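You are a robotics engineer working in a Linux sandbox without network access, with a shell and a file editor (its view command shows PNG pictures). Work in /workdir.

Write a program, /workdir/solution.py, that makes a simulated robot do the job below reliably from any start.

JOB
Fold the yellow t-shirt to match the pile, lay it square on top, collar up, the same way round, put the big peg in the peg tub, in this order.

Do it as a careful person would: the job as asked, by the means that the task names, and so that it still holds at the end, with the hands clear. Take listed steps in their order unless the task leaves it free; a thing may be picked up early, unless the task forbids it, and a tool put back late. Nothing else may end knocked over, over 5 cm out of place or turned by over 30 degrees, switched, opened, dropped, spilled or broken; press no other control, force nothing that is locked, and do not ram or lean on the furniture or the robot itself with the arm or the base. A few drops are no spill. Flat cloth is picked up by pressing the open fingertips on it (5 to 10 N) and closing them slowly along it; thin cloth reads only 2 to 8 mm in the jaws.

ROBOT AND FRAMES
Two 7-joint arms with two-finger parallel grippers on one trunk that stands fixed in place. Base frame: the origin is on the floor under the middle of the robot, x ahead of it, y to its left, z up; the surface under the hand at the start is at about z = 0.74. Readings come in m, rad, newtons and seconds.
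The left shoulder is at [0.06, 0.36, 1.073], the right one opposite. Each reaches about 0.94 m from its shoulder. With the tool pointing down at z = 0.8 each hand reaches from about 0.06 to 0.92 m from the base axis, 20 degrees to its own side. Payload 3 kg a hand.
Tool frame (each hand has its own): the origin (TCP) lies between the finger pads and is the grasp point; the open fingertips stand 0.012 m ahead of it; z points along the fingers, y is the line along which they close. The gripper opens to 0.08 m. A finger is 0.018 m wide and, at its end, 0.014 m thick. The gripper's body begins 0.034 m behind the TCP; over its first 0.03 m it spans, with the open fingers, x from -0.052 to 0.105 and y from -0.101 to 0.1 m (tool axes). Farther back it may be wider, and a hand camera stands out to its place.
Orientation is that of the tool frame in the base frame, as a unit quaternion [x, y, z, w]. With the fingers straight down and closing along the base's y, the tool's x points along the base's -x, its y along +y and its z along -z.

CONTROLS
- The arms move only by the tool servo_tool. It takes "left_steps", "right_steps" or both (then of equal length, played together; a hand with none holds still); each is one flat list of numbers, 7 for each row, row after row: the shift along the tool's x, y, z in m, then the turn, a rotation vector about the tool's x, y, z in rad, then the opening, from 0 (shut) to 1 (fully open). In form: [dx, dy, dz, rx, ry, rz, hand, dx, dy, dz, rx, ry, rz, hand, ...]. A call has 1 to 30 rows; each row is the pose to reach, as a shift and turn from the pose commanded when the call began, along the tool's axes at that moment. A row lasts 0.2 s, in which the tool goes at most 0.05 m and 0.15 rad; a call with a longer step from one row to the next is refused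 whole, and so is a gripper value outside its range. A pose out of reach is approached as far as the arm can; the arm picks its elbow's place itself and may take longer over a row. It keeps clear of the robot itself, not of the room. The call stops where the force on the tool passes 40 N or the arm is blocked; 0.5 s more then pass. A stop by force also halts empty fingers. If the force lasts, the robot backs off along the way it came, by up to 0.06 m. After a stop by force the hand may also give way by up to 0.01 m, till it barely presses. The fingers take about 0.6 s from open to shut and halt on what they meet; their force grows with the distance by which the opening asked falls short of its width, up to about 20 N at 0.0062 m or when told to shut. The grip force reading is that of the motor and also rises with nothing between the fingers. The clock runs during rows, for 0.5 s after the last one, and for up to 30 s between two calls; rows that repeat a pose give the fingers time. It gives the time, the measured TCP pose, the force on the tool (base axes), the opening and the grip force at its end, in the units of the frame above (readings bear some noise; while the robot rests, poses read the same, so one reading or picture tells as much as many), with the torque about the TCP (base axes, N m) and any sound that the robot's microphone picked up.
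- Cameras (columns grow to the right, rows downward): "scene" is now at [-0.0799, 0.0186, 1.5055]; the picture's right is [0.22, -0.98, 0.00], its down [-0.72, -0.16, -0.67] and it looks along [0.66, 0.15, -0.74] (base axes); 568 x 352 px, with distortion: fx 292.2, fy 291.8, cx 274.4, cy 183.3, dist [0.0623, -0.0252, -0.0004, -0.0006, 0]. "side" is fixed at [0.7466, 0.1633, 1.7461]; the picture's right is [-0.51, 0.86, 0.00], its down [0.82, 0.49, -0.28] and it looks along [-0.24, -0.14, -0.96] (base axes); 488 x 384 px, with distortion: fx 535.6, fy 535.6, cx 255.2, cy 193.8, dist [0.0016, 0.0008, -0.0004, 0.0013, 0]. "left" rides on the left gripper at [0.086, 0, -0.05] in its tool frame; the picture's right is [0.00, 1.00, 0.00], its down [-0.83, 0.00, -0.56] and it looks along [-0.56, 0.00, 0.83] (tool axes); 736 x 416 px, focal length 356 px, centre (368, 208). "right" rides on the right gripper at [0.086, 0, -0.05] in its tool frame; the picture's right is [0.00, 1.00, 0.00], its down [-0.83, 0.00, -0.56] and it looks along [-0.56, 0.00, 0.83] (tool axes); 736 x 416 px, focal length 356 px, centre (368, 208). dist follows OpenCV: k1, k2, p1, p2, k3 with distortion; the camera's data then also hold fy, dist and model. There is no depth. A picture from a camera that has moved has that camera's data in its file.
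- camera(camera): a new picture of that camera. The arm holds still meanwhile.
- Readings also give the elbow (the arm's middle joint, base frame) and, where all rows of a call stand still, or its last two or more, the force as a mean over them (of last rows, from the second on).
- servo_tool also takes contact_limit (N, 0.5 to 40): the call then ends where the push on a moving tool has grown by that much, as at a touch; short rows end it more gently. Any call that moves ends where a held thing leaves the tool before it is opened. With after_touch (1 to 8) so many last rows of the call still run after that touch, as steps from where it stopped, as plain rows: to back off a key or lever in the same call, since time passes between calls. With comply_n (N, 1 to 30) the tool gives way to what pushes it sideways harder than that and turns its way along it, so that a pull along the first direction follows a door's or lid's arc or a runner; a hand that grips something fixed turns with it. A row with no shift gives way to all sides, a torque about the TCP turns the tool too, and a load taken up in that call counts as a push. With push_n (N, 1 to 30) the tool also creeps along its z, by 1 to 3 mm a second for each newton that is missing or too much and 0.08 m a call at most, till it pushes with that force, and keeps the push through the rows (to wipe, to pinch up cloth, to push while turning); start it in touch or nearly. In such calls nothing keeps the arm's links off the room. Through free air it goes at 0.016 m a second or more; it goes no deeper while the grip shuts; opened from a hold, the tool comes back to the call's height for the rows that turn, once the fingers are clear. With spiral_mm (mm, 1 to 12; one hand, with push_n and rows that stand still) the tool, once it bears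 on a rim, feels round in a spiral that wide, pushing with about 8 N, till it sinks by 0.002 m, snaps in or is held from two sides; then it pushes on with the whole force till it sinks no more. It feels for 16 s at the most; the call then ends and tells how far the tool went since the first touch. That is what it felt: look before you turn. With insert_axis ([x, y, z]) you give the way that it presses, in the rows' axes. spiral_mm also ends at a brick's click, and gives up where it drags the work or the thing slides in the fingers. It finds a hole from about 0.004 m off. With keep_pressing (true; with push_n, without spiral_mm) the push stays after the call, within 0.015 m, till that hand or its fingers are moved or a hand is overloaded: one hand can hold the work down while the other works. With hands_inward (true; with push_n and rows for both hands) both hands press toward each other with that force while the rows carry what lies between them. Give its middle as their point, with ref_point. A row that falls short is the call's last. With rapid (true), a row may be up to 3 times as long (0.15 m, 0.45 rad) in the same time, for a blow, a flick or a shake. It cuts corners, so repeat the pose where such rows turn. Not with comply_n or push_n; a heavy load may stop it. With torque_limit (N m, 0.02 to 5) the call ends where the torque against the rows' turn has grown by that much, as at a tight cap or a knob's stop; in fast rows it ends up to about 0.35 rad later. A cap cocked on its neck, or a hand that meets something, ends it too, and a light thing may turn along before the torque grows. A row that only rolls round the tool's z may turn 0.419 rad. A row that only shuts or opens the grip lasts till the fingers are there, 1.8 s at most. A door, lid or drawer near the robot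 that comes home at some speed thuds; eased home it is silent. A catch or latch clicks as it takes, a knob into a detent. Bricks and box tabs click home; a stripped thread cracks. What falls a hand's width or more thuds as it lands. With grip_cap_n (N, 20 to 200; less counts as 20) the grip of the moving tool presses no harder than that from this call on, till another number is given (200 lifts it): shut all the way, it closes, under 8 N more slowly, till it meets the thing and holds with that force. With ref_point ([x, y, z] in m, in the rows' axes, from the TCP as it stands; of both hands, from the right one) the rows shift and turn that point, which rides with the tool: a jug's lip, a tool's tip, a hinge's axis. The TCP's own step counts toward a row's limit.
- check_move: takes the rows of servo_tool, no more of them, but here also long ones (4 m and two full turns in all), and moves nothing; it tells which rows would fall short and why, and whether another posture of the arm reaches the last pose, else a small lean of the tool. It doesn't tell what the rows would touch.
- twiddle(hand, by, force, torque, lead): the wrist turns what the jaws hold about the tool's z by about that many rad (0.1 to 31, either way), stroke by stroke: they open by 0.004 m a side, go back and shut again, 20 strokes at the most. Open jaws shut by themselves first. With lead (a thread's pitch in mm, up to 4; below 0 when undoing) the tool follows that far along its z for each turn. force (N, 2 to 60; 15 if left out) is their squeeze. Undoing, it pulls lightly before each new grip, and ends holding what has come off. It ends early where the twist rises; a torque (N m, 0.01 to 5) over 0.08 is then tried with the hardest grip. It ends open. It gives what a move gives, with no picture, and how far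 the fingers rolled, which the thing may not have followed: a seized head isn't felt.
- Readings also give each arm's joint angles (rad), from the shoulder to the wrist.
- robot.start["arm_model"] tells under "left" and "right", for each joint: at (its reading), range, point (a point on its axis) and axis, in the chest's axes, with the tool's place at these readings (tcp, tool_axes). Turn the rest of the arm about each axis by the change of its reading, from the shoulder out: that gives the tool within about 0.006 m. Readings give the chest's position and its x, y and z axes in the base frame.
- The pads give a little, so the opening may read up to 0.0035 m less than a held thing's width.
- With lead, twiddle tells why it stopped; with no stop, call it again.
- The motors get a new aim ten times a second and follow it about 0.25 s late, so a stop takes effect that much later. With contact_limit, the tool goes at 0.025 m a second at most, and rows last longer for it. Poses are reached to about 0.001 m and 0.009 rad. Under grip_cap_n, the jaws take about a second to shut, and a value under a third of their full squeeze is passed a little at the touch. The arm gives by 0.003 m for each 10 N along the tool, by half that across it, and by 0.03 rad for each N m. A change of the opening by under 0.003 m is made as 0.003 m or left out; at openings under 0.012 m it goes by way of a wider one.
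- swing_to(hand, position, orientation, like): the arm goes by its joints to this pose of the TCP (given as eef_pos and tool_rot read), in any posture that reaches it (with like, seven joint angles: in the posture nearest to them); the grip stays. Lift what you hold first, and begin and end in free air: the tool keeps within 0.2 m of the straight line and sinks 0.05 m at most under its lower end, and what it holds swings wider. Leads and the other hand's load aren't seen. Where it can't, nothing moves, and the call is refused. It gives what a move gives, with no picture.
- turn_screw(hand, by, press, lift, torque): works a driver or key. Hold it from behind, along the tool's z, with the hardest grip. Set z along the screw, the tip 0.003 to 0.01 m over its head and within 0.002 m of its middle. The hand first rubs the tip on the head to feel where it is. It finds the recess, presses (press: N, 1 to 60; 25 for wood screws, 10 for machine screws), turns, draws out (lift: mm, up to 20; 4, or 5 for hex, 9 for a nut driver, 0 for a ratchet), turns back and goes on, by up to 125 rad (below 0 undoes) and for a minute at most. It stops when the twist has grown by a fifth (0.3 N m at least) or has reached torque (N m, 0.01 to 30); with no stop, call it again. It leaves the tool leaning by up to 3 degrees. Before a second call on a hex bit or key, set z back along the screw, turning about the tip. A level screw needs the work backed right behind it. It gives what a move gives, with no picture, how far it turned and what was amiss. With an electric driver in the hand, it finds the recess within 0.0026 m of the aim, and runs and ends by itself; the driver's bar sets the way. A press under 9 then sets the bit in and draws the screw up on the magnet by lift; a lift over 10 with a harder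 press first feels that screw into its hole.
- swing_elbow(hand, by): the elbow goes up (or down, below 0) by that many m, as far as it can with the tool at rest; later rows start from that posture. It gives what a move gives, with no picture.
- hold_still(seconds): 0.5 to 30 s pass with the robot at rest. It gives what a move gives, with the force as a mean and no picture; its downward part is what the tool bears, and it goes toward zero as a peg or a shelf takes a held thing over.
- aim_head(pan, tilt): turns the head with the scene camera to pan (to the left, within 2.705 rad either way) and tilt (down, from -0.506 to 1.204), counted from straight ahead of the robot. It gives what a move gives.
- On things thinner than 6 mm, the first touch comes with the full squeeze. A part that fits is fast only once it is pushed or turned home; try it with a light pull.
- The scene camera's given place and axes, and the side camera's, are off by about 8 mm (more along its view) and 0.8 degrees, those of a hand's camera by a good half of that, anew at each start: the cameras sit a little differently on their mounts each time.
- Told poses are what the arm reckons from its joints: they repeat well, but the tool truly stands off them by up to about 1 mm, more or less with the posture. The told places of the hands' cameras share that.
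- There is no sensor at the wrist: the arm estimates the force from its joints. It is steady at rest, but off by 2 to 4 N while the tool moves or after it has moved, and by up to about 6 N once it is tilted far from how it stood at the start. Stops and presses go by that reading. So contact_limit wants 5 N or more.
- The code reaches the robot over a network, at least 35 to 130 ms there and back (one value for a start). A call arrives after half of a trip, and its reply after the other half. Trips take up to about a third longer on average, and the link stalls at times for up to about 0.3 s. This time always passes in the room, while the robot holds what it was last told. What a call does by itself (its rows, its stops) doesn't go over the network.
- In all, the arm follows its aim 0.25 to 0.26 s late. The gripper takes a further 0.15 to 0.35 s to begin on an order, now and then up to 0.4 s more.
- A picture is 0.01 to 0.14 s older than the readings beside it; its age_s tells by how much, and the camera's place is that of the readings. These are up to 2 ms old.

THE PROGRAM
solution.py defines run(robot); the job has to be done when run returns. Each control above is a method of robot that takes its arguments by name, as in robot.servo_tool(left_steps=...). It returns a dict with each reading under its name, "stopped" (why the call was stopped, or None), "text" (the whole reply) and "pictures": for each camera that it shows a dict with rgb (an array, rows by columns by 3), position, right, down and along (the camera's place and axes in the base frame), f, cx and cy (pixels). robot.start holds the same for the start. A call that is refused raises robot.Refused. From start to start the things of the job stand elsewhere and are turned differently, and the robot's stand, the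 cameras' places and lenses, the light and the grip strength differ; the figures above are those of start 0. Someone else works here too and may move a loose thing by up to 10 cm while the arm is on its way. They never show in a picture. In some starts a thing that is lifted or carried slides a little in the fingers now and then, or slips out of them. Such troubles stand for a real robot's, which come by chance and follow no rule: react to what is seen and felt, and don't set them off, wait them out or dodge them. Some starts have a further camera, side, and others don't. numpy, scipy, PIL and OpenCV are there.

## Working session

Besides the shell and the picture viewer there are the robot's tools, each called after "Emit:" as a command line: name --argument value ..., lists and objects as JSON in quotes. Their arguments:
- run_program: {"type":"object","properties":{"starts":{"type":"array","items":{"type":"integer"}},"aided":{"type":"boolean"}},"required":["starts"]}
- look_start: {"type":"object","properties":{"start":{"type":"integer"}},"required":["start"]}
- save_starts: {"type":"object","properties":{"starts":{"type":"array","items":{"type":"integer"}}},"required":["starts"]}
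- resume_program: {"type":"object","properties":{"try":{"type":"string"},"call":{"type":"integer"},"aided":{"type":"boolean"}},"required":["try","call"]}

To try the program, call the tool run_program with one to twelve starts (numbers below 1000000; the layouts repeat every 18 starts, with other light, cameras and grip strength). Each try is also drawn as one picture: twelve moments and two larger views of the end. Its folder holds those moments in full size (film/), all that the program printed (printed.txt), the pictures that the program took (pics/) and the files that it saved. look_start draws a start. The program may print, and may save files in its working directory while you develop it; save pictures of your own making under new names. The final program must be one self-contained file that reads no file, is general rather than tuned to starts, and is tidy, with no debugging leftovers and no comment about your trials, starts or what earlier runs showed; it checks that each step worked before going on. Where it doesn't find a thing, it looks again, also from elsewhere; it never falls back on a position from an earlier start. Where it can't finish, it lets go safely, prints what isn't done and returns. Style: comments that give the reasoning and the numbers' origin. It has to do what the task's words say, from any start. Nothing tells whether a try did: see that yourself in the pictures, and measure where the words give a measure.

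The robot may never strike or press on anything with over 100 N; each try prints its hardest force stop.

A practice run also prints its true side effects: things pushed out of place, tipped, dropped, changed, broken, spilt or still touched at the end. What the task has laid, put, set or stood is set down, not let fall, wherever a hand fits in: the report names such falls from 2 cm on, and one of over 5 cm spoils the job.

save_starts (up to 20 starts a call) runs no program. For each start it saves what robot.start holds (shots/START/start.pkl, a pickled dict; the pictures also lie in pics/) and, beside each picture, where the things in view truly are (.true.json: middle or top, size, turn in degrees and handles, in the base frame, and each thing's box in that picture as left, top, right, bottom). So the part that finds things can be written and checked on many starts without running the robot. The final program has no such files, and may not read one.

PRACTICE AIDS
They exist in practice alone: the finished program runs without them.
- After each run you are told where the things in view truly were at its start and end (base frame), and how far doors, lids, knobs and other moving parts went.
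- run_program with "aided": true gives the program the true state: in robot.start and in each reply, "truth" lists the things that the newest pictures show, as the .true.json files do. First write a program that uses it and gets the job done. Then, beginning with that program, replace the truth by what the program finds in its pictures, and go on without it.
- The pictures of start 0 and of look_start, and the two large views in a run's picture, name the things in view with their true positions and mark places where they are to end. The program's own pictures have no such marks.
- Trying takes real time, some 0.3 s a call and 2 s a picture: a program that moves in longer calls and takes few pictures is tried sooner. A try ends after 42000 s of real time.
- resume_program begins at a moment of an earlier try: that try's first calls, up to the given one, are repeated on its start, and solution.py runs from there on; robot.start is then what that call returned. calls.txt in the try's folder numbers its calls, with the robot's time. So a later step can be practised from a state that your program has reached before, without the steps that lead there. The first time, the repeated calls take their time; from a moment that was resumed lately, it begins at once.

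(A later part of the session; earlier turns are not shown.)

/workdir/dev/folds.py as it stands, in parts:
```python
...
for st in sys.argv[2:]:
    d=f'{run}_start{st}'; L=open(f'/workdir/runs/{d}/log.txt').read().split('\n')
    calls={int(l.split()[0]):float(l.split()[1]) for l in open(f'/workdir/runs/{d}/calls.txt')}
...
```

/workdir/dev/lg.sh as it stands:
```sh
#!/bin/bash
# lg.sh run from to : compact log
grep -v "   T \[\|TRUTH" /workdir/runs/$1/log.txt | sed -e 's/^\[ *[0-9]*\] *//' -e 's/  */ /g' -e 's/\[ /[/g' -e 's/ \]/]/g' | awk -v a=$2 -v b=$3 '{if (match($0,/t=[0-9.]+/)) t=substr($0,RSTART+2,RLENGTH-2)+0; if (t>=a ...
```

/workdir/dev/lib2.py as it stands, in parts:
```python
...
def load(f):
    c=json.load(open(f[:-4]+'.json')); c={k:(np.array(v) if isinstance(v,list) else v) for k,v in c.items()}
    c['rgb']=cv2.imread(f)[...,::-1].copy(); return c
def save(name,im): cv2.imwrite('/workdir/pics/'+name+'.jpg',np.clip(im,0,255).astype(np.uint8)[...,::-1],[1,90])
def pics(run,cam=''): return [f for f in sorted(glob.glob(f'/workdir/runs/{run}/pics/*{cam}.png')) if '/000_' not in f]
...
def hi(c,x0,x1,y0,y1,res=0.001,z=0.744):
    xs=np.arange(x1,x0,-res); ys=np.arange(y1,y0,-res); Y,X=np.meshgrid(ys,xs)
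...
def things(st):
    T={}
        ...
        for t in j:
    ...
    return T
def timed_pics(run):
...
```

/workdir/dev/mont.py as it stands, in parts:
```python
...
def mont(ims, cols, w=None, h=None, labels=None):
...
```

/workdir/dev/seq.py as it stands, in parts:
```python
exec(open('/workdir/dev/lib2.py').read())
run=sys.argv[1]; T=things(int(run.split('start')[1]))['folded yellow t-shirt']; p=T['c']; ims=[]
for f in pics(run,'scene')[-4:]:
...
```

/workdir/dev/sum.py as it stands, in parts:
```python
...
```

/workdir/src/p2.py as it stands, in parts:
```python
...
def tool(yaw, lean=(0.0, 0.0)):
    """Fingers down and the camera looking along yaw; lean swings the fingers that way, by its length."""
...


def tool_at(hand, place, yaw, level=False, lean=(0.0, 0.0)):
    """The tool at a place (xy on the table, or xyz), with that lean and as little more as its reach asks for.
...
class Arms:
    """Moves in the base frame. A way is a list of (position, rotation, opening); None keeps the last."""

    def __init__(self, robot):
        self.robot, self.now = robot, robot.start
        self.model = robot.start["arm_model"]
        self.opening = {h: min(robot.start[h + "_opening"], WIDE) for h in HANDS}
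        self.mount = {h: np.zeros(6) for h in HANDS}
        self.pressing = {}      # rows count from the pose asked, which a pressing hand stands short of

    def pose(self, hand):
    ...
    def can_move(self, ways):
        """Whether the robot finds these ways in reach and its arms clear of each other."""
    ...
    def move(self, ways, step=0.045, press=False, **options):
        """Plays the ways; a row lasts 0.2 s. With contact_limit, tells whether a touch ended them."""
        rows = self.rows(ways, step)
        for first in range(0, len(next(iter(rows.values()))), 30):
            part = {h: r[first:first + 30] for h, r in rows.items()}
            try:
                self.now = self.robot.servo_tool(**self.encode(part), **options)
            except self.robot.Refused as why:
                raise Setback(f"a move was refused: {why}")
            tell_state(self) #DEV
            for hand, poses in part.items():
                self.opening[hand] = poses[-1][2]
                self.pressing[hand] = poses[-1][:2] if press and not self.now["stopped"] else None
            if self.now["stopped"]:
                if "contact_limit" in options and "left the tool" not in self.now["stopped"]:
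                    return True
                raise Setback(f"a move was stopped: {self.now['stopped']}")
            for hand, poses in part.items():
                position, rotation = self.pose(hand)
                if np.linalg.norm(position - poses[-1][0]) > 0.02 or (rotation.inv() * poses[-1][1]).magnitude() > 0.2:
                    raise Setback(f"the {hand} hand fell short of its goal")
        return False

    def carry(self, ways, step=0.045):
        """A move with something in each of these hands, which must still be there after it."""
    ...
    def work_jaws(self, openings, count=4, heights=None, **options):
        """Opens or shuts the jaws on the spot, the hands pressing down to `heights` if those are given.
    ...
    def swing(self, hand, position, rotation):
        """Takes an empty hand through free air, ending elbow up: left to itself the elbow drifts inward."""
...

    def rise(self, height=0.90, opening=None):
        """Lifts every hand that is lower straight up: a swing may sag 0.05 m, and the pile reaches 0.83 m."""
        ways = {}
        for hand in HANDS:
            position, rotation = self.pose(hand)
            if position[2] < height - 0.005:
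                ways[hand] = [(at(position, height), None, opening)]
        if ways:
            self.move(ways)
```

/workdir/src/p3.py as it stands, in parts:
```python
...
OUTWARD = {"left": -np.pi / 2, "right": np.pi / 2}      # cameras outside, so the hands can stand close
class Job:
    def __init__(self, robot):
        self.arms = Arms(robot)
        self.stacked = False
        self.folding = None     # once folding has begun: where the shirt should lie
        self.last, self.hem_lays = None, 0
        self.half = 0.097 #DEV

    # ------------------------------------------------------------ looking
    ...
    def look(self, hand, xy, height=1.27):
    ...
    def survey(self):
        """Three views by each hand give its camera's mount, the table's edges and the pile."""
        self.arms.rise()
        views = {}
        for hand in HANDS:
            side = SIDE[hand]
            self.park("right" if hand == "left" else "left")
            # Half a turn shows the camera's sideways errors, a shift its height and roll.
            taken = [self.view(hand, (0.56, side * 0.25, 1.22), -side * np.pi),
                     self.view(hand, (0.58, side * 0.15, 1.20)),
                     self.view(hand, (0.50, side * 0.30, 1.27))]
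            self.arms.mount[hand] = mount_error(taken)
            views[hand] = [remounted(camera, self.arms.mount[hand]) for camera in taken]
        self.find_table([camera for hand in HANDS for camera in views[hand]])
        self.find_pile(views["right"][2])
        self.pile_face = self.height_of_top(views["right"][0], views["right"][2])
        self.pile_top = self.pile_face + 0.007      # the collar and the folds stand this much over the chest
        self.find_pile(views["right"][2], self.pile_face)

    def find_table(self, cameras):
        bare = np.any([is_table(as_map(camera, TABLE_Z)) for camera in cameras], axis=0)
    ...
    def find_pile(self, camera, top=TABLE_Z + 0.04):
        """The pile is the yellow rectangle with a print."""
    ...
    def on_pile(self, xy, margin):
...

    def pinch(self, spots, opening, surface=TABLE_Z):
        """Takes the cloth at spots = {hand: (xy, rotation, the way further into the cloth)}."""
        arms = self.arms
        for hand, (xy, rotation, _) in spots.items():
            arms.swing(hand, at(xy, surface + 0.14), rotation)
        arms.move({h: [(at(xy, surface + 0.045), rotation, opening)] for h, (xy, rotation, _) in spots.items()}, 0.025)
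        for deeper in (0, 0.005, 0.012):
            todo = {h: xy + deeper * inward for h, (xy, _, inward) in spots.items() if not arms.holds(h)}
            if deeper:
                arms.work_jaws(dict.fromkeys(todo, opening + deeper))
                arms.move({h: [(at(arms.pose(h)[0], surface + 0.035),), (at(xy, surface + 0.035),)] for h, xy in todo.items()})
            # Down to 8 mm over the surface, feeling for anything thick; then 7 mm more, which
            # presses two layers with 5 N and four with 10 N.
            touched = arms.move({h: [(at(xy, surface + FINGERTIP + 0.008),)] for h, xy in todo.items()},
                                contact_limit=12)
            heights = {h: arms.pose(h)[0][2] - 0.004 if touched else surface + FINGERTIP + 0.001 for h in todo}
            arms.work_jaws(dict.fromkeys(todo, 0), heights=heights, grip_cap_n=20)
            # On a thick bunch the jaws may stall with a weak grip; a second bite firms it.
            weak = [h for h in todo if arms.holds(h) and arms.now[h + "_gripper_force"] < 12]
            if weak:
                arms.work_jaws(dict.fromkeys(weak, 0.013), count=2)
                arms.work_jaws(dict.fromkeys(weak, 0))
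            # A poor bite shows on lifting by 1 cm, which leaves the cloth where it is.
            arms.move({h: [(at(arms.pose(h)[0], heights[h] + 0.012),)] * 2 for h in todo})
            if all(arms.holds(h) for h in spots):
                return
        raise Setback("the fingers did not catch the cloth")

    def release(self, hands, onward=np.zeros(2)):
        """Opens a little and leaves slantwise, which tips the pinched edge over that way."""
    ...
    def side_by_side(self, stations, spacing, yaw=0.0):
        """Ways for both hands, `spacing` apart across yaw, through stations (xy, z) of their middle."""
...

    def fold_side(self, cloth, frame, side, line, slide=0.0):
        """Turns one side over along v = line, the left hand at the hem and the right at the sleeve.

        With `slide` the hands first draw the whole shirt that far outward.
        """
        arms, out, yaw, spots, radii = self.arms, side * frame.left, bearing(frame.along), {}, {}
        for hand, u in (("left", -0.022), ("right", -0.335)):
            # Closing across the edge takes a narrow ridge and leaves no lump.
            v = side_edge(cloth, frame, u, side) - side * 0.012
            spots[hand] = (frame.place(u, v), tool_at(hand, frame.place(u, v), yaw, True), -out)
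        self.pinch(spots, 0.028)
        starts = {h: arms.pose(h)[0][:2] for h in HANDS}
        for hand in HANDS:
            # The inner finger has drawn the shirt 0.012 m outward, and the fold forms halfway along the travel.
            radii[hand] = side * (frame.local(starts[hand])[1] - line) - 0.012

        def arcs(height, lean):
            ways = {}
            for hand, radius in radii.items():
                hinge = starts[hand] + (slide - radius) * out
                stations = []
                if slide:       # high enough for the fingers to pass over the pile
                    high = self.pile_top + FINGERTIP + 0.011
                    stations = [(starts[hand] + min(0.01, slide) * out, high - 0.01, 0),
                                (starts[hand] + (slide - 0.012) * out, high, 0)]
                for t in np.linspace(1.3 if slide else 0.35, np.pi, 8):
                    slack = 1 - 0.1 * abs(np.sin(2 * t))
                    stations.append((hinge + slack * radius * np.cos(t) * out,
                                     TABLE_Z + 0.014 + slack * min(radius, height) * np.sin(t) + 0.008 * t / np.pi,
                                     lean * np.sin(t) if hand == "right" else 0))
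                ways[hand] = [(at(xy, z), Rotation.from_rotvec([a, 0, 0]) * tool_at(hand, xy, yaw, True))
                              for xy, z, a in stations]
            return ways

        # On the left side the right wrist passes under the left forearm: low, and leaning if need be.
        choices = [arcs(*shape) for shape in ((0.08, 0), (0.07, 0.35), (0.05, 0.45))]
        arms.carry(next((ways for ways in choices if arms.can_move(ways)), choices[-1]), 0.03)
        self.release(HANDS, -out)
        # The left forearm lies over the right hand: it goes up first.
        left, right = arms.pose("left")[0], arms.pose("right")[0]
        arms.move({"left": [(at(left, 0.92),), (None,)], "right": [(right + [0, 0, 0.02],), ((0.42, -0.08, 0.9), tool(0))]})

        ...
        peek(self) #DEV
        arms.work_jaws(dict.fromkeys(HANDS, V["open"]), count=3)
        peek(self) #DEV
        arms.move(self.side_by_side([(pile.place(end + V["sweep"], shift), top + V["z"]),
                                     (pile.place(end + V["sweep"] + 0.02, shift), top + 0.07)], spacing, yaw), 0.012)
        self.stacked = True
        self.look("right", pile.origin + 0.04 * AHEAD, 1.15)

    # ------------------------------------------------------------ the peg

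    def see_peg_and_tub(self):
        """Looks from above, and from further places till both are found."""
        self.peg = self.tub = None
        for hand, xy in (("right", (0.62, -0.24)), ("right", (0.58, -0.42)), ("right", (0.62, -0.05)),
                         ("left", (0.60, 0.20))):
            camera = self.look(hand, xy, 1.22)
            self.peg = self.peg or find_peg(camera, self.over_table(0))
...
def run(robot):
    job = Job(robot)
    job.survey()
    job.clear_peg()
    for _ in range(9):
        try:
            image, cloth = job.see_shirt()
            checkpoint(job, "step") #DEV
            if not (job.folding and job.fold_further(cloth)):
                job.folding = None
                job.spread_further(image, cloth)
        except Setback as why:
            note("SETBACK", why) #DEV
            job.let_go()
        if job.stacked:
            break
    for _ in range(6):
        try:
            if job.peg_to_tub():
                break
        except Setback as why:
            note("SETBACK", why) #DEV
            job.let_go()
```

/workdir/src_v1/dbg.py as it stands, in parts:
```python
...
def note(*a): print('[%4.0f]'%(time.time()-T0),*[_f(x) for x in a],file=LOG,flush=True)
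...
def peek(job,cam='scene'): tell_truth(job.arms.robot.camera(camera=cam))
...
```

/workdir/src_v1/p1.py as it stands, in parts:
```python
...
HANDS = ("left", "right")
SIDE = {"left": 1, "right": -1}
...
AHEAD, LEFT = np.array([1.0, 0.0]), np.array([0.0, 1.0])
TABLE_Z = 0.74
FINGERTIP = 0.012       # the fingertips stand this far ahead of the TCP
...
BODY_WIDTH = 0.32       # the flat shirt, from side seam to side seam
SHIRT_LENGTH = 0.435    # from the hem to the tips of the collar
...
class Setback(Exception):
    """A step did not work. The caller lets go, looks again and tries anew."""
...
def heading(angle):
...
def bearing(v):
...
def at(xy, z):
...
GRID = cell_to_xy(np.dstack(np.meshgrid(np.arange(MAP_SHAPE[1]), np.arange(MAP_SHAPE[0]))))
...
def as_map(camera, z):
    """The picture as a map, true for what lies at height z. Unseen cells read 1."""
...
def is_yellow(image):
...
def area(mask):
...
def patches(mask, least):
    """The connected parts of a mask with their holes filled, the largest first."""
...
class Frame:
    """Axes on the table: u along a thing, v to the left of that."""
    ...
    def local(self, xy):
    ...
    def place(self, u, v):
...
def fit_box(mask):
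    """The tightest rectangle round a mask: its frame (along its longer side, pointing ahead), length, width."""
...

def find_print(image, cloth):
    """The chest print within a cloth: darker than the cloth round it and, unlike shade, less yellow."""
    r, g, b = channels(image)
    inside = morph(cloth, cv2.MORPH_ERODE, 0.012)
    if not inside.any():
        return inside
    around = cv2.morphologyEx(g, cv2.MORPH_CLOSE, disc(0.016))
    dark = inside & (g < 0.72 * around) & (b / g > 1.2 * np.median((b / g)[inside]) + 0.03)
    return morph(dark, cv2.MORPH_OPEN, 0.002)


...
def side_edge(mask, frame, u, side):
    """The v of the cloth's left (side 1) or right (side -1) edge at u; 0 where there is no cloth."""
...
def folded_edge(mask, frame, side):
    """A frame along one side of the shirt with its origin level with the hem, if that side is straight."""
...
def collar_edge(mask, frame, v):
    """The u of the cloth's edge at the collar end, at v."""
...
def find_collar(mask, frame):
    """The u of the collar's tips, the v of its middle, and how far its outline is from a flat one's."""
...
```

```bash
cd /workdir; cat > dev/pk.py <<'E'
exec(open('/workdir/dev/lib2.py').read())
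run=sys.argv[1]; T=things(int(run.split('start')[1]))['folded yellow t-shirt']; p=T['c']; ims=[]
P=pics(run); n=int(sys.argv[2]) if len(sys.argv)>2 else 9
for f in P[-n:]:
    c=load(f)
    if 'scene' in f:
        m=is_yellow(c['rgb'].astype(np.float32)+1); q=np.median(np.argwhere(m),0).astype(int)[::-1]; im=cv2.copyMakeBorder(c['rgb'],140,140,140,140,0)
        im=cv2.resize(im[q[1]+50:q[1]+230,q[0]+50:q[0]+230],(360,360),interpolation=cv2.INTER_CUBIC)
    elif c['position'][2]<1.0: im=cv2.resize(c['rgb'][:,160:576],(360,360),interpolation=cv2.INTER_AREA)
    elif 'left' in f:
        m=patches(is_yellow(as_map(c,0.745))&(GRID[...,1]>-0.03)&(GRID[...,0]<0.9),0.01)[0]; q=GRID[m].mean(0); r=0.25 if area(m)>0.06 else 0.15
        im=cv2.resize(hi(c,q[0]-r,q[0]+r,q[1]-r,q[1]+r,0.001,0.75),(360,360))
    else:
        im=hi(c,p[0]-0.15,p[0]+0.15,p[1]-0.15,p[1]+0.15,0.001,0.795)
        fr=Frame(p[:2],heading(np.radians(T['yaw']+90)))
        cv2.polylines(im,[np.array([((p[:2]+0.15-fr.place(a*.1145,b*.0945))/0.001)[::-1] for a,b in((1,1),(1,-1),(-1,-1),(-1,1))]).astype(int)],True,(255,255,255),1)
        im=cv2.resize(im,(360,360))
    ims.append(im)
save('a',mont(ims,3,360,360))
E
cat > dev/tl.sh <<'E'
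#!/bin/bash
sed -e 's/^\[ *[0-9]*\] *//' -e 's/  */ /g' -e 's/q\[[^]]*\]//g' -e "s/'C'.*//" -e 's/\[ /[/g' -e 's/ \]/]/g' -e 's/0\././g' /workdir/runs/$1/log.txt | grep -v "swing t" | cut -c1-${2:-200}
E
chmod +x dev/tl.sh; dev/tl.sh 026_start550; python3 dev/pk.py 026_start550
```

```text
TRUTH [[[.783 .135 .757] [.769 .05 .76] [.461 .05 .756] [.443 .121 .751]] [.36 .132 .742] .52 .774 
move t=223.5 l [.382 .188 .785] F[-2 1 0] o44.2 g0 | r [.375 .063 .785] F[0 0 1] o31.7 g0 | 
move t=225.2 l [.381 .188 .76] F[-2 1 1] o32.0 g0 | r [.375 .063 .76] F[0 0 2] o31.7 g0 | 
move t=227.0 l [.382 .187 .756] F[-1 1 8] o2.2 g23 | r [.376 .064 .756] F[2 -3 8] o1.9 g32 | 
move t=228.5 l [.382 .187 .766] F[-1 2 -2] o2.2 g19 | r [.375 .063 .765] F[1 0 2] o1.9 g20 | 
N across .0462 .0196 -.4276 -.0668
move t=235.7 l [.723 .17 .77] F[0 0 -1] o2.2 g20 | r [.716 .044 .77] F[1 -2 2] o1.9 g19 | 
TRUTH [[[.76 .126 .752] [.747 .046 .754] [.647 .065 .749] [.653 .151 .748]] [.711 .125 .782] .27 .798 
move t=237.6 l [.723 .17 .77] F[-1 0 0] o24.3 g0 | r [.716 .044 .77] F[0 -1 2] o24.0 g0 | 
TRUTH [[[.759 .127 .752] [.747 .047 .753] [.645 .066 .748] [.652 .151 .749]] [.701 .126 .785] .27 .799 
move t=239.4 l [.748 .169 .77] F[0 0 -2] o24.3 g0 | r [.741 .043 .77] F[0 0 2] o24.0 g0 | 
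TRUTH [[[.76 .126 .751] [.749 .046 .754] [.647 .065 .749] [.652 .151 .749]] [.722 .127 .773] .27 .796 
move t=241.7 l [.793 .167 .811] F[0 0 -3] o24.3 g0 | r [.786 .041 .811] F[1 1 1] o24.0 g0 | 
move t=243.2 l [.792 .167 .9] F[-2 1 -1] o8.0 g0 | r [.786 .042 .9] F[0 -1 1] o79.7 g0 | 
TRUTH [[[.768 .135 .75] [.768 .054 .754] [.668 .064 .749] [.658 .147 .749]] [.748 .127 .754] .27 .783 
N pack [.6718 .0983] 3.4336 .2143 .1881 .1015
swing refused it found no way there; nothing moved
move t=257.6 l [.748 .178 .88] F[-1 1 -1] o8.0 g0 | r [.752 .022 .885] F[2 -2 2] o79.7 g0 | right hand out of reach, approached as far as the arm can: row 14 (row 14: the arm would meet the other arm;
move t=26.1 l [.749 .177 .785] F[-2 1 -2] o4.0 g0 | r [.757 .028 .785] F[2 2 1] o39.7 g0 | 
move t=262.3 l [.749 .177 .762] F[-2 -1 4] o4.0 g0 | r [.756 .028 .76] F[1 0 1] o39.7 g0 | 
move t=265.5 l [.75 .176 .759] F[-3 -1 13] o3.8 g21 | r [.757 .029 .758] F[0 -2 9] o4.2 g32 | 
move t=266.7 l [.75 .176 .764] F[-2 -1 0] o3.5 g19 | r [.758 .03 .765] F[1 0 2] o4.5 g20 | 
move t=27.6 l [.581 .168 1.028] F[-1 0 -2] o3.5 g19 | r [.59 .02 1.028] F[1 -2 1] o4.5 g20 | 
TRUTH [[[.591 .132 1.035] [.599 .043 1.025] [.599 .062 .93] [.584 .145 .919]] [.59 .123 1.028] .09 1.047 
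move t=275.7 l [.3 -.083 1.014] F[0 3 2] o3.5 g19 | r [.302 -.232 1.012] F[2 1 1] o4.5 g20 | 
TRUTH [[[.313 -.116 1.013] [.309 -.208 1.006] [.297 -.19 .914] [.284 -.105 .905]] [.307 -.128 1.011] .11 1.029 
move t=279.6 l [.476 -.084 .808] F[0 1 -2] o3.5 g19 | r [.475 -.231 .807] F[1 0 1] o4.5 g20 | 
TRUTH [[[.491 -.119 .799] [.483 -.206 .799] [.393 -.189 .788] [.38 -.104 .79]] [.484 -.13 .801] .26 .817 
move t=286.2 l [.476 -.084 .808] F[-2 0 -2] o23.4 g0 | r [.475 -.231 .807] F[0 1 1] o24.3 g0 | 
move t=287.4 l [.488 -.084 .853] F[-2 1 -2] o23.7 g0 | r [.486 -.231 .853] F[1 0 1] o24.3 g0 | 
move t=289.3 l [.487 -.084 .901] F[-1 1 -1] o8.0 g0 | r [.486 -.231 .9] F[0 0 -1] o79.7 g0 | 
TRUTH [[[.492 -.123 .791] [.487 -.206 .795] [.392 -.189 .789] [.379 -.105 .791]] [.483 -.132 .8] .27 .817 
```

View /workdir/pics/a.jpg

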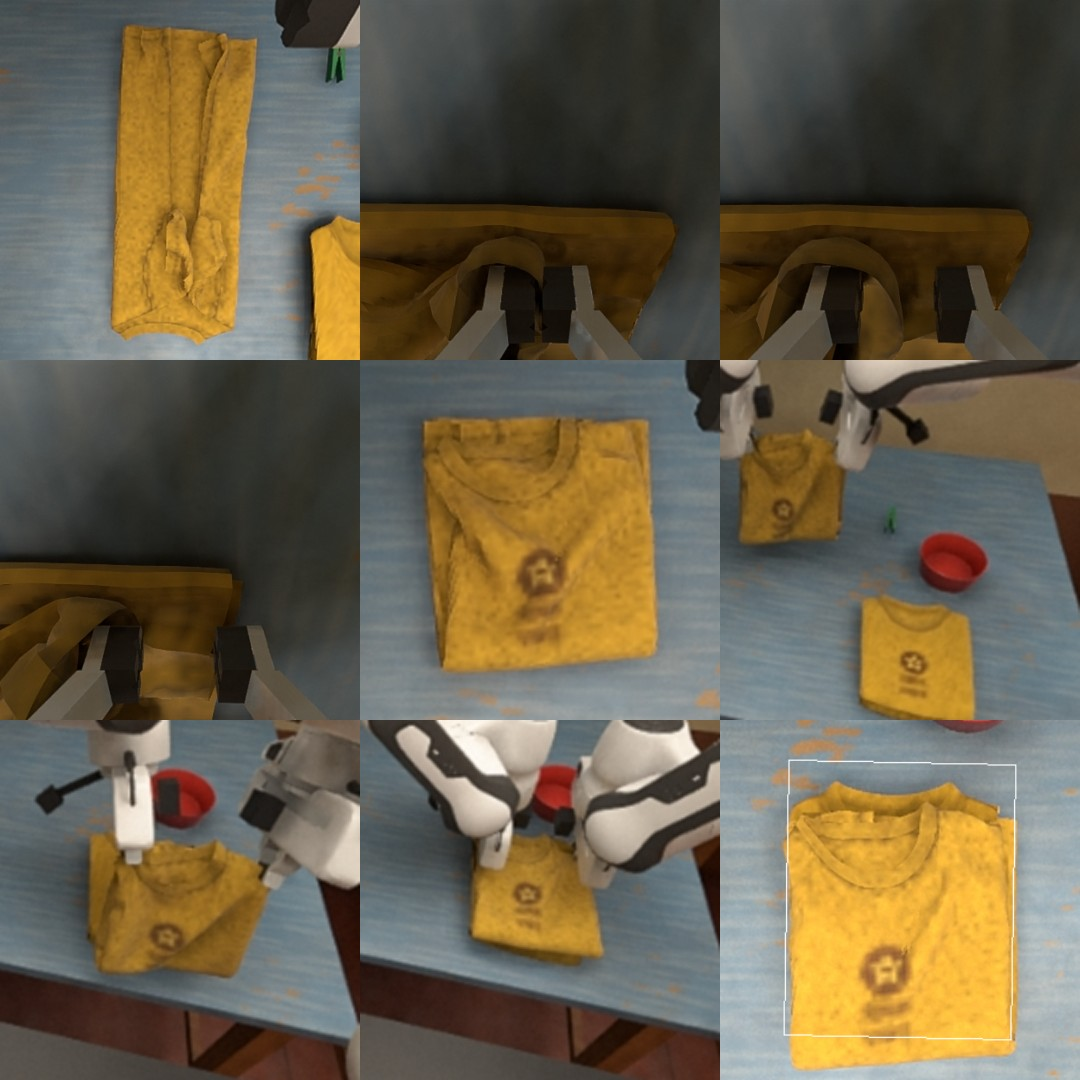

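```bash
cd /workdir; dev/lg.sh 023_start554 150 188 420 | sed 's/q\[[^]]*\]//g' | tail -12
```

```text
move t=170.6 l [0.761 0.023 0.806] F[0 0 0] o24.1 g0 | r [0.448 0.067 0.806] F[2 -2 0] o23.4 g0 | 
move t=172.6 l [0.761 0.023 0.92] F[0 0 0] o24.1 g0 | r [0.42 -0.079 0.9] F[0 1 0] o23.4 g0 | 
swing t=175.2 l [0.761 0.022 0.92] F[0 -1 -1] o24.1 g0 | r [0.42 -0.45 1.05] F[2 2 -1] o23.4 g0 | 
swing t=177.2 l [0.54 0.22 1.27] F[2 2 0] o24.1 g0 | r [0.42 -0.45 1.05] F[0 0 -1] o23.4 g0 | 
move t=179.2 l [0.54 0.219 1.27] F[1 1 0] o79.6 g0 | r [0.42 -0.45 1.05] F[0 0 -1] o23.4 g0 | 
CHECKPOINT step t=179.2
widths [0.2608 0.2624 0.2777] collar -0.4373 0.0050 0.0024 yaw -1.4849
swing t=181.8 l [0.768 0.227 0.88] F[0 0 0] o79.6 g0 | r [0.42 -0.45 1.05] F[-1 0 -2] o23.4 g0 | 
swing t=184.6 l [0.768 0.228 0.881] F[-1 -1 0] o79.6 g0 | r [0.426 0.216 0.899] F[0 -1 0] o23.4 g0 | stopped (left hand): the force on the tool passed its limit at 40 N (the readings are from
move t=185.4 l [0.768 0.228 0.88] F[-1 1 0] o79.6 g0 | r [0.428 0.216 0.899] F[1 2 1] o23.4 g0 | right hand out of reach, approached as far as the arm can: row 1 (row 1: the arm would meet the other arm; short by 0.017 m and 0.122 rad)
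SETBACK the right hand fell short of its goal
move t=187.4 l [0.768 0.228 0.879] F[0 1 0] o79.6 g0 | r [0.428 0.216 0.899] F[1 2 1] o35.6 g0 | 
```

```bash
cd /workdir; python3 - <<'E'
s=open('src/p2.py').read()
old=s[s.index("        except self.robot.Refused as why:\n            note(\"swing refused\""):s.index("    def rise")]
new='''        except self.robot.Refused:
            note("swing refused") #DEV
        else:
            if self.now["stopped"]:
                raise Setback(f"a swing was stopped: {self.now['stopped']}")
        if np.linalg.norm(self.pose(hand)[0] - position) > 0.01:
            self.move({hand: [(position, rotation)]})

'''.replace('''            note("swing refused") #DEV\n''','''            note("swing refused") #DEV\n            pass        # the straight move below takes its place\n''')
s=s.replace(old,new)
s=s.replace('''        """Lifts every hand that is lower straight up: a swing may sag 0.05 m, and the pile reaches 0.83 m."""
        ways = {}
''','''        """Lifts every hand that is lower straight up: a swing may sag 0.05 m, and the pile reaches 0.83 m."""
        left, right = self.pose("left")[0], self.pose("right")[0]
        if right[1] > left[1] - 0.08 and right[0] < left[0] - 0.15 and right[2] < 0.86:
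            # The right hand is under the left forearm: that goes up first, and the right leaves sideways.
            self.move({"left": [(at(left, max(left[2], 0.95)),), (None,)],
                       "right": [(at(right, max(right[2], 0.80)),), ((0.42, -0.06, 0.88), tool(0))]})
        ways = {}
''')
open('src/p2.py','w').write(s)

s=open('src/p3.py').read()
s=s.replace('''        self.half = 0.097 #DEV
''','')
s=s.replace('''        self.find_pile(views["right"][2], self.pile_face)
''','''        self.find_pile(views["right"][2], self.pile_face)
        self.half = self.pile_width / 2 + 0.004     # a fold's own thickness takes up 4 mm
''')
old=s[s.index("    def pinch("):s.index("        for deeper in (0, 0.005, 0.012):")]
new='''    def approach(self, spots, opening, surface):
        """Brings the open hands low over their spots. A swing may graze the other arm, so it ends well apart."""
        arms = self.arms
        hover = {h: at(xy, surface + 0.14) for h, (xy, _, _) in spots.items()}
        ways = {h: [(at(xy, surface + 0.045), rotation, opening)] for h, (xy, rotation, _) in spots.items()}
        if len(spots) == 2:
            left, right = spots["left"][0], spots["right"][0]
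            if right[1] > max(0.15, left[1] - 0.08) and right[0] < left[0] - 0.15:
                # The right hand has to slip in under the left forearm, which stays high till then.
                hover = {"left": at(left, 0.95), "right": np.array([right[0], 0.0, 0.88])}
                ways["left"][:0] = [(None, None, opening), (None,)]
                ways["right"][:0] = [((right[0], 0.12, 0.80), None, opening), (at(right, 0.795),)]
            else:
                for hand in HANDS:
                    hover[hand][1] += SIDE[hand] * max(0.26 - np.linalg.norm(left - right), 0) / 2
        for hand, (_, rotation, _) in spots.items():
            arms.swing(hand, hover[hand], rotation)
        arms.move(ways, 0.025)

    def pinch(self, spots, opening, surface=TABLE_Z):
        """Takes the cloth at spots = {hand: (xy, rotation, the way further into the cloth)}."""
        arms = self.arms
        self.approach(spots, opening, surface)
'''
s=s.replace(old,new)

old=s[s.index("    def fold_side("):s.index("    # ------------------------------------------------------------ the peg")]
new='''    def fold_side(self, cloth, frame, side, line, slide=0.0):
        """Turns one side over along v = line, the left hand at the hem and the right at the sleeve.

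        With `slide` the hands first draw the whole shirt that far outward.
        """
        arms, out, yaw = self.arms, side * frame.left, bearing(frame.along)
        # On the left side the right wrist has to pass under the left forearm, which is higher nearer the robot.
        leans = {"left": np.zeros(2), "right": 0.22 * frame.along * (side > 0)}
        spots = {}
        for hand, u in (("left", -0.022), ("right", -0.335)):
            # Closing across the edge takes a narrow ridge and leaves no lump.
            xy = frame.place(u, side_edge(cloth, frame, u, side) - side * 0.012)
            spots[hand] = (xy, tool_at(hand, xy, yaw, True, leans[hand]), -out)
        self.pinch(spots, 0.028)

        def arc(hand, height, duck):
            start = arms.pose(hand)[0][:2]
            # The inner finger has drawn the shirt 0.012 m outward, and the fold forms halfway along the travel.
            radius = side * (frame.local(start)[1] - line) - 0.012
            hinge, stations, first = start + (slide - radius) * out, [], 0.35
            if slide and self.on_pile(start + slide * out, 0.03):
                high = self.pile_top + FINGERTIP + 0.011        # the fingers pass over the pile
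                stations = [(start + 0.01 * out, high - 0.01, 0), (start + (slide - 0.012) * out, high, 0)]
                first = 1.3
            elif slide:     # the gripper's body just clears the pile and the tub
                stations, first = [(start + 0.01 * out, 0.768, 0), (start + (slide - 0.003) * out, 0.768, 0)], 0.6
            for t in np.linspace(first, np.pi, 8):
                slack = 1 - 0.1 * abs(np.sin(2 * t))
                stations.append((hinge + slack * radius * np.cos(t) * out,
                                 TABLE_Z + 0.014 + slack * min(radius, height) * np.sin(t) + 0.008 * t / np.pi,
                                 duck * np.sin(t) if hand == "right" else 0))
            return [(at(xy, z), Rotation.from_rotvec([roll, 0, 0]) * tool_at(hand, xy, yaw, True, leans[hand]))
                    for xy, z, roll in stations]

        choices = [{h: arc(h, *shape) for h in HANDS} for shape in ((0.08, 0), (0.07, 0.3), (0.05, 0.4))]
        arms.carry(next((ways for ways in choices if arms.can_move(ways)), choices[-1]), 0.03)
        self.release(HANDS, -out)

    def fold_right(self, cloth, hem):
        tips, collar, _ = find_collar(cloth, hem)
        frame = Frame(hem.origin, hem.origin - hem.place(tips, collar))
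        # The right hand reaches the left sleeve only with the shirt's middle at y = 0.12 or less, and less farther ahead.
        goal = min(np.clip(self.pile_edge + 0.17, 0.09, 0.12), 0.51 - frame.origin[0] / 2)
        slide = max(frame.place(-0.3, 0)[1] - goal, 0.03)
        self.folding = Frame(frame.place(0, -slide), frame.along)
        self.fold_side(cloth, frame, -1, -self.half, slide)

    def fold_further(self, image, cloth):
        """The next fold, or the way onto the pile. False if the shirt is not fit for any of these."""
        if self.doubled:
            return self.stack(image, cloth)
        right, left = (folded_edge(cloth, self.folding, side) for side in (-1, 1))
        if right is None:
            return False
        frame = Frame(right.place(0, self.half), right.along)
        widths = np.array([side_edge(cloth, frame, u, 1) + self.half for u in (-0.03, -0.2, -0.38)])
        tips, collar, misfit = find_collar(cloth, frame)
        note("widths", widths, "collar", tips, collar, misfit, "yaw", np.degrees(bearing(frame.along))) #DEV
        if -tips < SHIRT_LENGTH - 0.02:
            return False
        if np.all(np.abs(widths[:2] - self.half - BODY_WIDTH / 2) < 0.025):
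            # An error of the first fold is shared between the width and the collar's place.
            self.fold_side(cloth, frame, 1, self.half + np.clip(collar, -0.007, 0.007))
            return True
        if left is None or np.abs(widths - self.pile_width - 0.004).max() > 0.022:
            return False
        self.fold_across(cloth, Frame((left.origin + right.origin) / 2, left.along + right.along))
        return True

    def fold_across(self, cloth, frame):
        """Carries the shoulders over onto the hem, which brings the chest to the top and the collar ahead."""
        arms, yaw, opening = self.arms, bearing(frame.along), 0.032
        tips = find_collar(cloth, frame)[0]
        left, right = (side_edge(cloth, frame, tips + 0.045, side) for side in (1, -1))
        v, spacing = (left + right) / 2, max(left - right - 0.042, 0.125)
        # Both pinches lie level with each other, or the fold would come askew.
        u = np.mean([collar_edge(cloth, frame, v + s * spacing / 2) for s in (1, -1)]) + 0.019
        self.pinch({h: (frame.place(u, v + SIDE[h] * spacing / 2), tool(yaw + OUTWARD[h]), frame.along)
                    for h in HANDS}, opening)
        u = frame.local(np.mean([arms.pose(h)[0][:2] for h in HANDS], axis=0))[0]
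        # The strip is first drawn back till its hem is in easy reach. The collar's tips,
        # ahead of the fingers by what these have gathered, end 0.015 m beyond the hem.
        hem = min(0.73 - frame.origin[0], 0)
        start, end = u + hem, hem + 0.015 - (u + opening / 2 - tips)
        note("N across", hem, start, end, v, spacing) #DEV
        stations = [(frame.place(u - 0.01, v), 0.768), (frame.place(start, v), 0.768)]
        for t in np.linspace(np.pi / 8, np.pi, 8):
            radius = (end - start) / 2 * (1 - 0.15 * abs(np.sin(2 * t)))
            stations.append((frame.place((start + end) / 2 - radius * np.cos(t), v * (1 - t / np.pi)),
                             0.76 + 0.01 * t / np.pi + 0.9 * radius * np.sin(t)))
        arms.carry(self.side_by_side(stations, spacing + 0.004, yaw), 0.03)
        self.doubled = True
        # The gathered end lies folded back on the chest; the open fingers comb it forward.
        arms.work_jaws(dict.fromkeys(HANDS, 0.024), count=3)
        arms.move(self.side_by_side([(frame.place(end + 0.055, 0), 0.77), (frame.place(end + 0.075, 0), 0.81)],
                                    spacing + 0.004, yaw), 0.012)

    # ------------------------------------------------------------ onto the pile

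    def stack(self, image, cloth):
        arms, opening = self.arms, 0.04
        frame, length, width = fit_square(cloth, self.folding.along)
        note("N pack", frame.origin, np.degrees(bearing(frame.along)), length, width, area(cloth) / length / width) #DEV
        if length > 0.26 or width > 0.22:
            return False
        self.find_pile(self.look("right", self.pile.origin + 0.04 * AHEAD, 1.2), self.pile_face)
        back, spacing, yaw = Frame(frame.origin, -frame.along), width - 0.04, bearing(frame.along)
        u = -np.mean([collar_edge(cloth, back, s * spacing / 2) for s in (1, -1)]) - 0.022
        self.pinch({h: (frame.place(u, SIDE[h] * spacing / 2), tool(yaw + OUTWARD[h]), back.along) for h in HANDS}, opening)
        u = frame.local(np.mean([arms.pose(h)[0][:2] for h in HANDS], axis=0))[0]
        hang = u + length / 2
        arms.carry(self.side_by_side([(frame.place(u - 0.04, 0), 0.84), (frame.place(u - 0.8 * hang, 0), 0.75 + hang),
                                      (frame.place(u - hang, 0), 0.86 + hang)], spacing, yaw), 0.03)
        peek(self) #DEV
        pile, top, yaw = self.pile, self.pile_top, bearing(self.pile.along)
        end = u + 0.005
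        land = end - hang
        arms.carry(self.side_by_side([(pile.place(land, 0), top + hang + 0.06)] * 6, spacing, yaw), 0.03)
        stations = []
        for t in np.linspace(0, np.pi / 2, 7):
            slack = 1 - 0.1 * np.sin(2 * t)
            stations.append((pile.place(land + hang * np.sin(t) * slack, 0), top + 0.025 + (hang - 0.025) * np.cos(t) * slack))
        arms.carry(self.side_by_side(stations, spacing, yaw), 0.025)
        self.release(HANDS, pile.along)
        self.stacked = True
        self.look("right", pile.origin + 0.04 * AHEAD, 1.15)
        return True

'''
s=s.replace(old,new)
s=s.replace("        self.stacked = False\n","        self.doubled = self.stacked = False\n")
s=s.replace('''            if not (job.folding and job.fold_further(cloth)):
                job.folding = None
''','''            if not (job.folding and job.fold_further(image, cloth)):
                job.folding, job.doubled = None, False
''').replace("for _ in range(9):","for _ in range(10):")
open('src/p3.py','w').write(s)
s=open('src/p1.py').read()
s=s.replace('''def find_print(''','''def fit_square(mask, along):
    """The same for a shape that is nearly square: its frame points roughly `along`."""
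    frame, length, width = fit_box(mask)
    if abs(frame.along @ along) < 0.7:
        frame, length, width = Frame(frame.origin, frame.left), width, length
    return Frame(frame.origin, frame.along * np.sign(frame.along @ along)), length, width


def find_print(''')
open('src/p1.py','w').write(s)
E
./build.sh dev
```

```text
1183 ../solution.py
```

Emit:
run_program --starts '[557]' --aided true

```text
start 557: the program ran to its end; ended at 479 s after 221 calls; force stops 0; side effects: none; picture: runs/027_start557/film.png
truly, at the start (base frame, m): yellow t-shirt middle [0.626, 0.284, 0.762], its own corners (two of the hem, then the upper outer ends) [[0.572, 0.272, 0.743], [0.632, 0.288, 0.742], [0.645, 0.216, 0.741], [0.609, 0.405, 0.742]], the middle of its top edge [0.679, 0.308, 0.742], 22% lying open; big peg middle [0.811, -0.098, 0.748], turned -65.0 degrees; peg tub top [0.73, -0.32, 0.744], turned -90.0 degrees; folded yellow t-shirt middle [0.52, -0.155, 0.771], turned -87.0 degrees; folded yellow t-shirt middle [0.52, -0.162, 0.75], turned -90.0 degrees; peg tub middle [0.73, -0.32, 0.765], turned -90.0 degrees
truly, at the end (base frame, m): yellow t-shirt middle [0.49, 0.211, 0.752], its own corners (two of the hem, then the upper outer ends) [[0.393, 0.288, 0.75], [0.46, 0.356, 0.743], [0.397, 0.025, 0.746], [0.626, 0.297, 0.748]], the middle of its top edge [0.57, 0.084, 0.742], 51% lying open; big peg middle [0.727, -0.322, 0.752], turned -61.0 degrees; peg tub top [0.73, -0.32, 0.744], turned -90.0 degrees
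```

```bash
cd /workdir; python3 dev/sum.py 027; cat > dev/steps.py <<'E'
exec(open('/workdir/dev/lib2.py').read())
# the shirt at every checkpoint
d=sys.argv[1]; ims=[]; TP=timed_pics(d)
for l in open(f'/workdir/runs/{d}/log.txt'):
    if 'CHECKPOINT' in l:
        t=float(l.split('t=')[1]); f=min(TP,key=lambda f:abs(f[0]-t))[1]
        im=hi(load(f),0.26,0.9,-0.14,0.56,0.0025).copy(); cv2.putText(im,'%.0f'%t,(5,20),0,0.6,(255,0,0),2); ims.append(im)
save('a',mont(ims,4,280,256))
E
python3 dev/steps.py 027_start557
```

```text
557 
  @37 hem score .004 tab 1 .002 .004 
  @89 hem score .001 flat? [.725 .174] -3.000 .319 collar -.303 .041 .003 !!the left hand fell short of its goal < right hand row 1 (row 1: the arm is stretched; short by 0.004 m and 0.0 rad)> 
  @130 hem score .001 flat? [.819 .205] -1.000 .318 collar -.437 .017 .002 
  @161 widths [.258 .257 .286] collar -.440 -.013 .002 yaw -4.362 
  @209 widths [.189 .185 .188] collar -.439 -.007 .002 yaw -4.073 N across -.090 -.492 -.126 .001 .146 
  @245 N pack [.621 .094] -4.184 .212 .191 .949 !!the left hand fell short of its goal < left hand row 10 (row 10: the arm would meet the other arm; short by 0.01 m and 0.017 rad)> 
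  @303 N pack [.507 .210] 9.462 .145 .244 .775 hem score .004 tab 1 .002 .002 
  @347 hem score .004 
  @377 hem score .004 tab 1 .001 .002 
  @421 hem score .004
```

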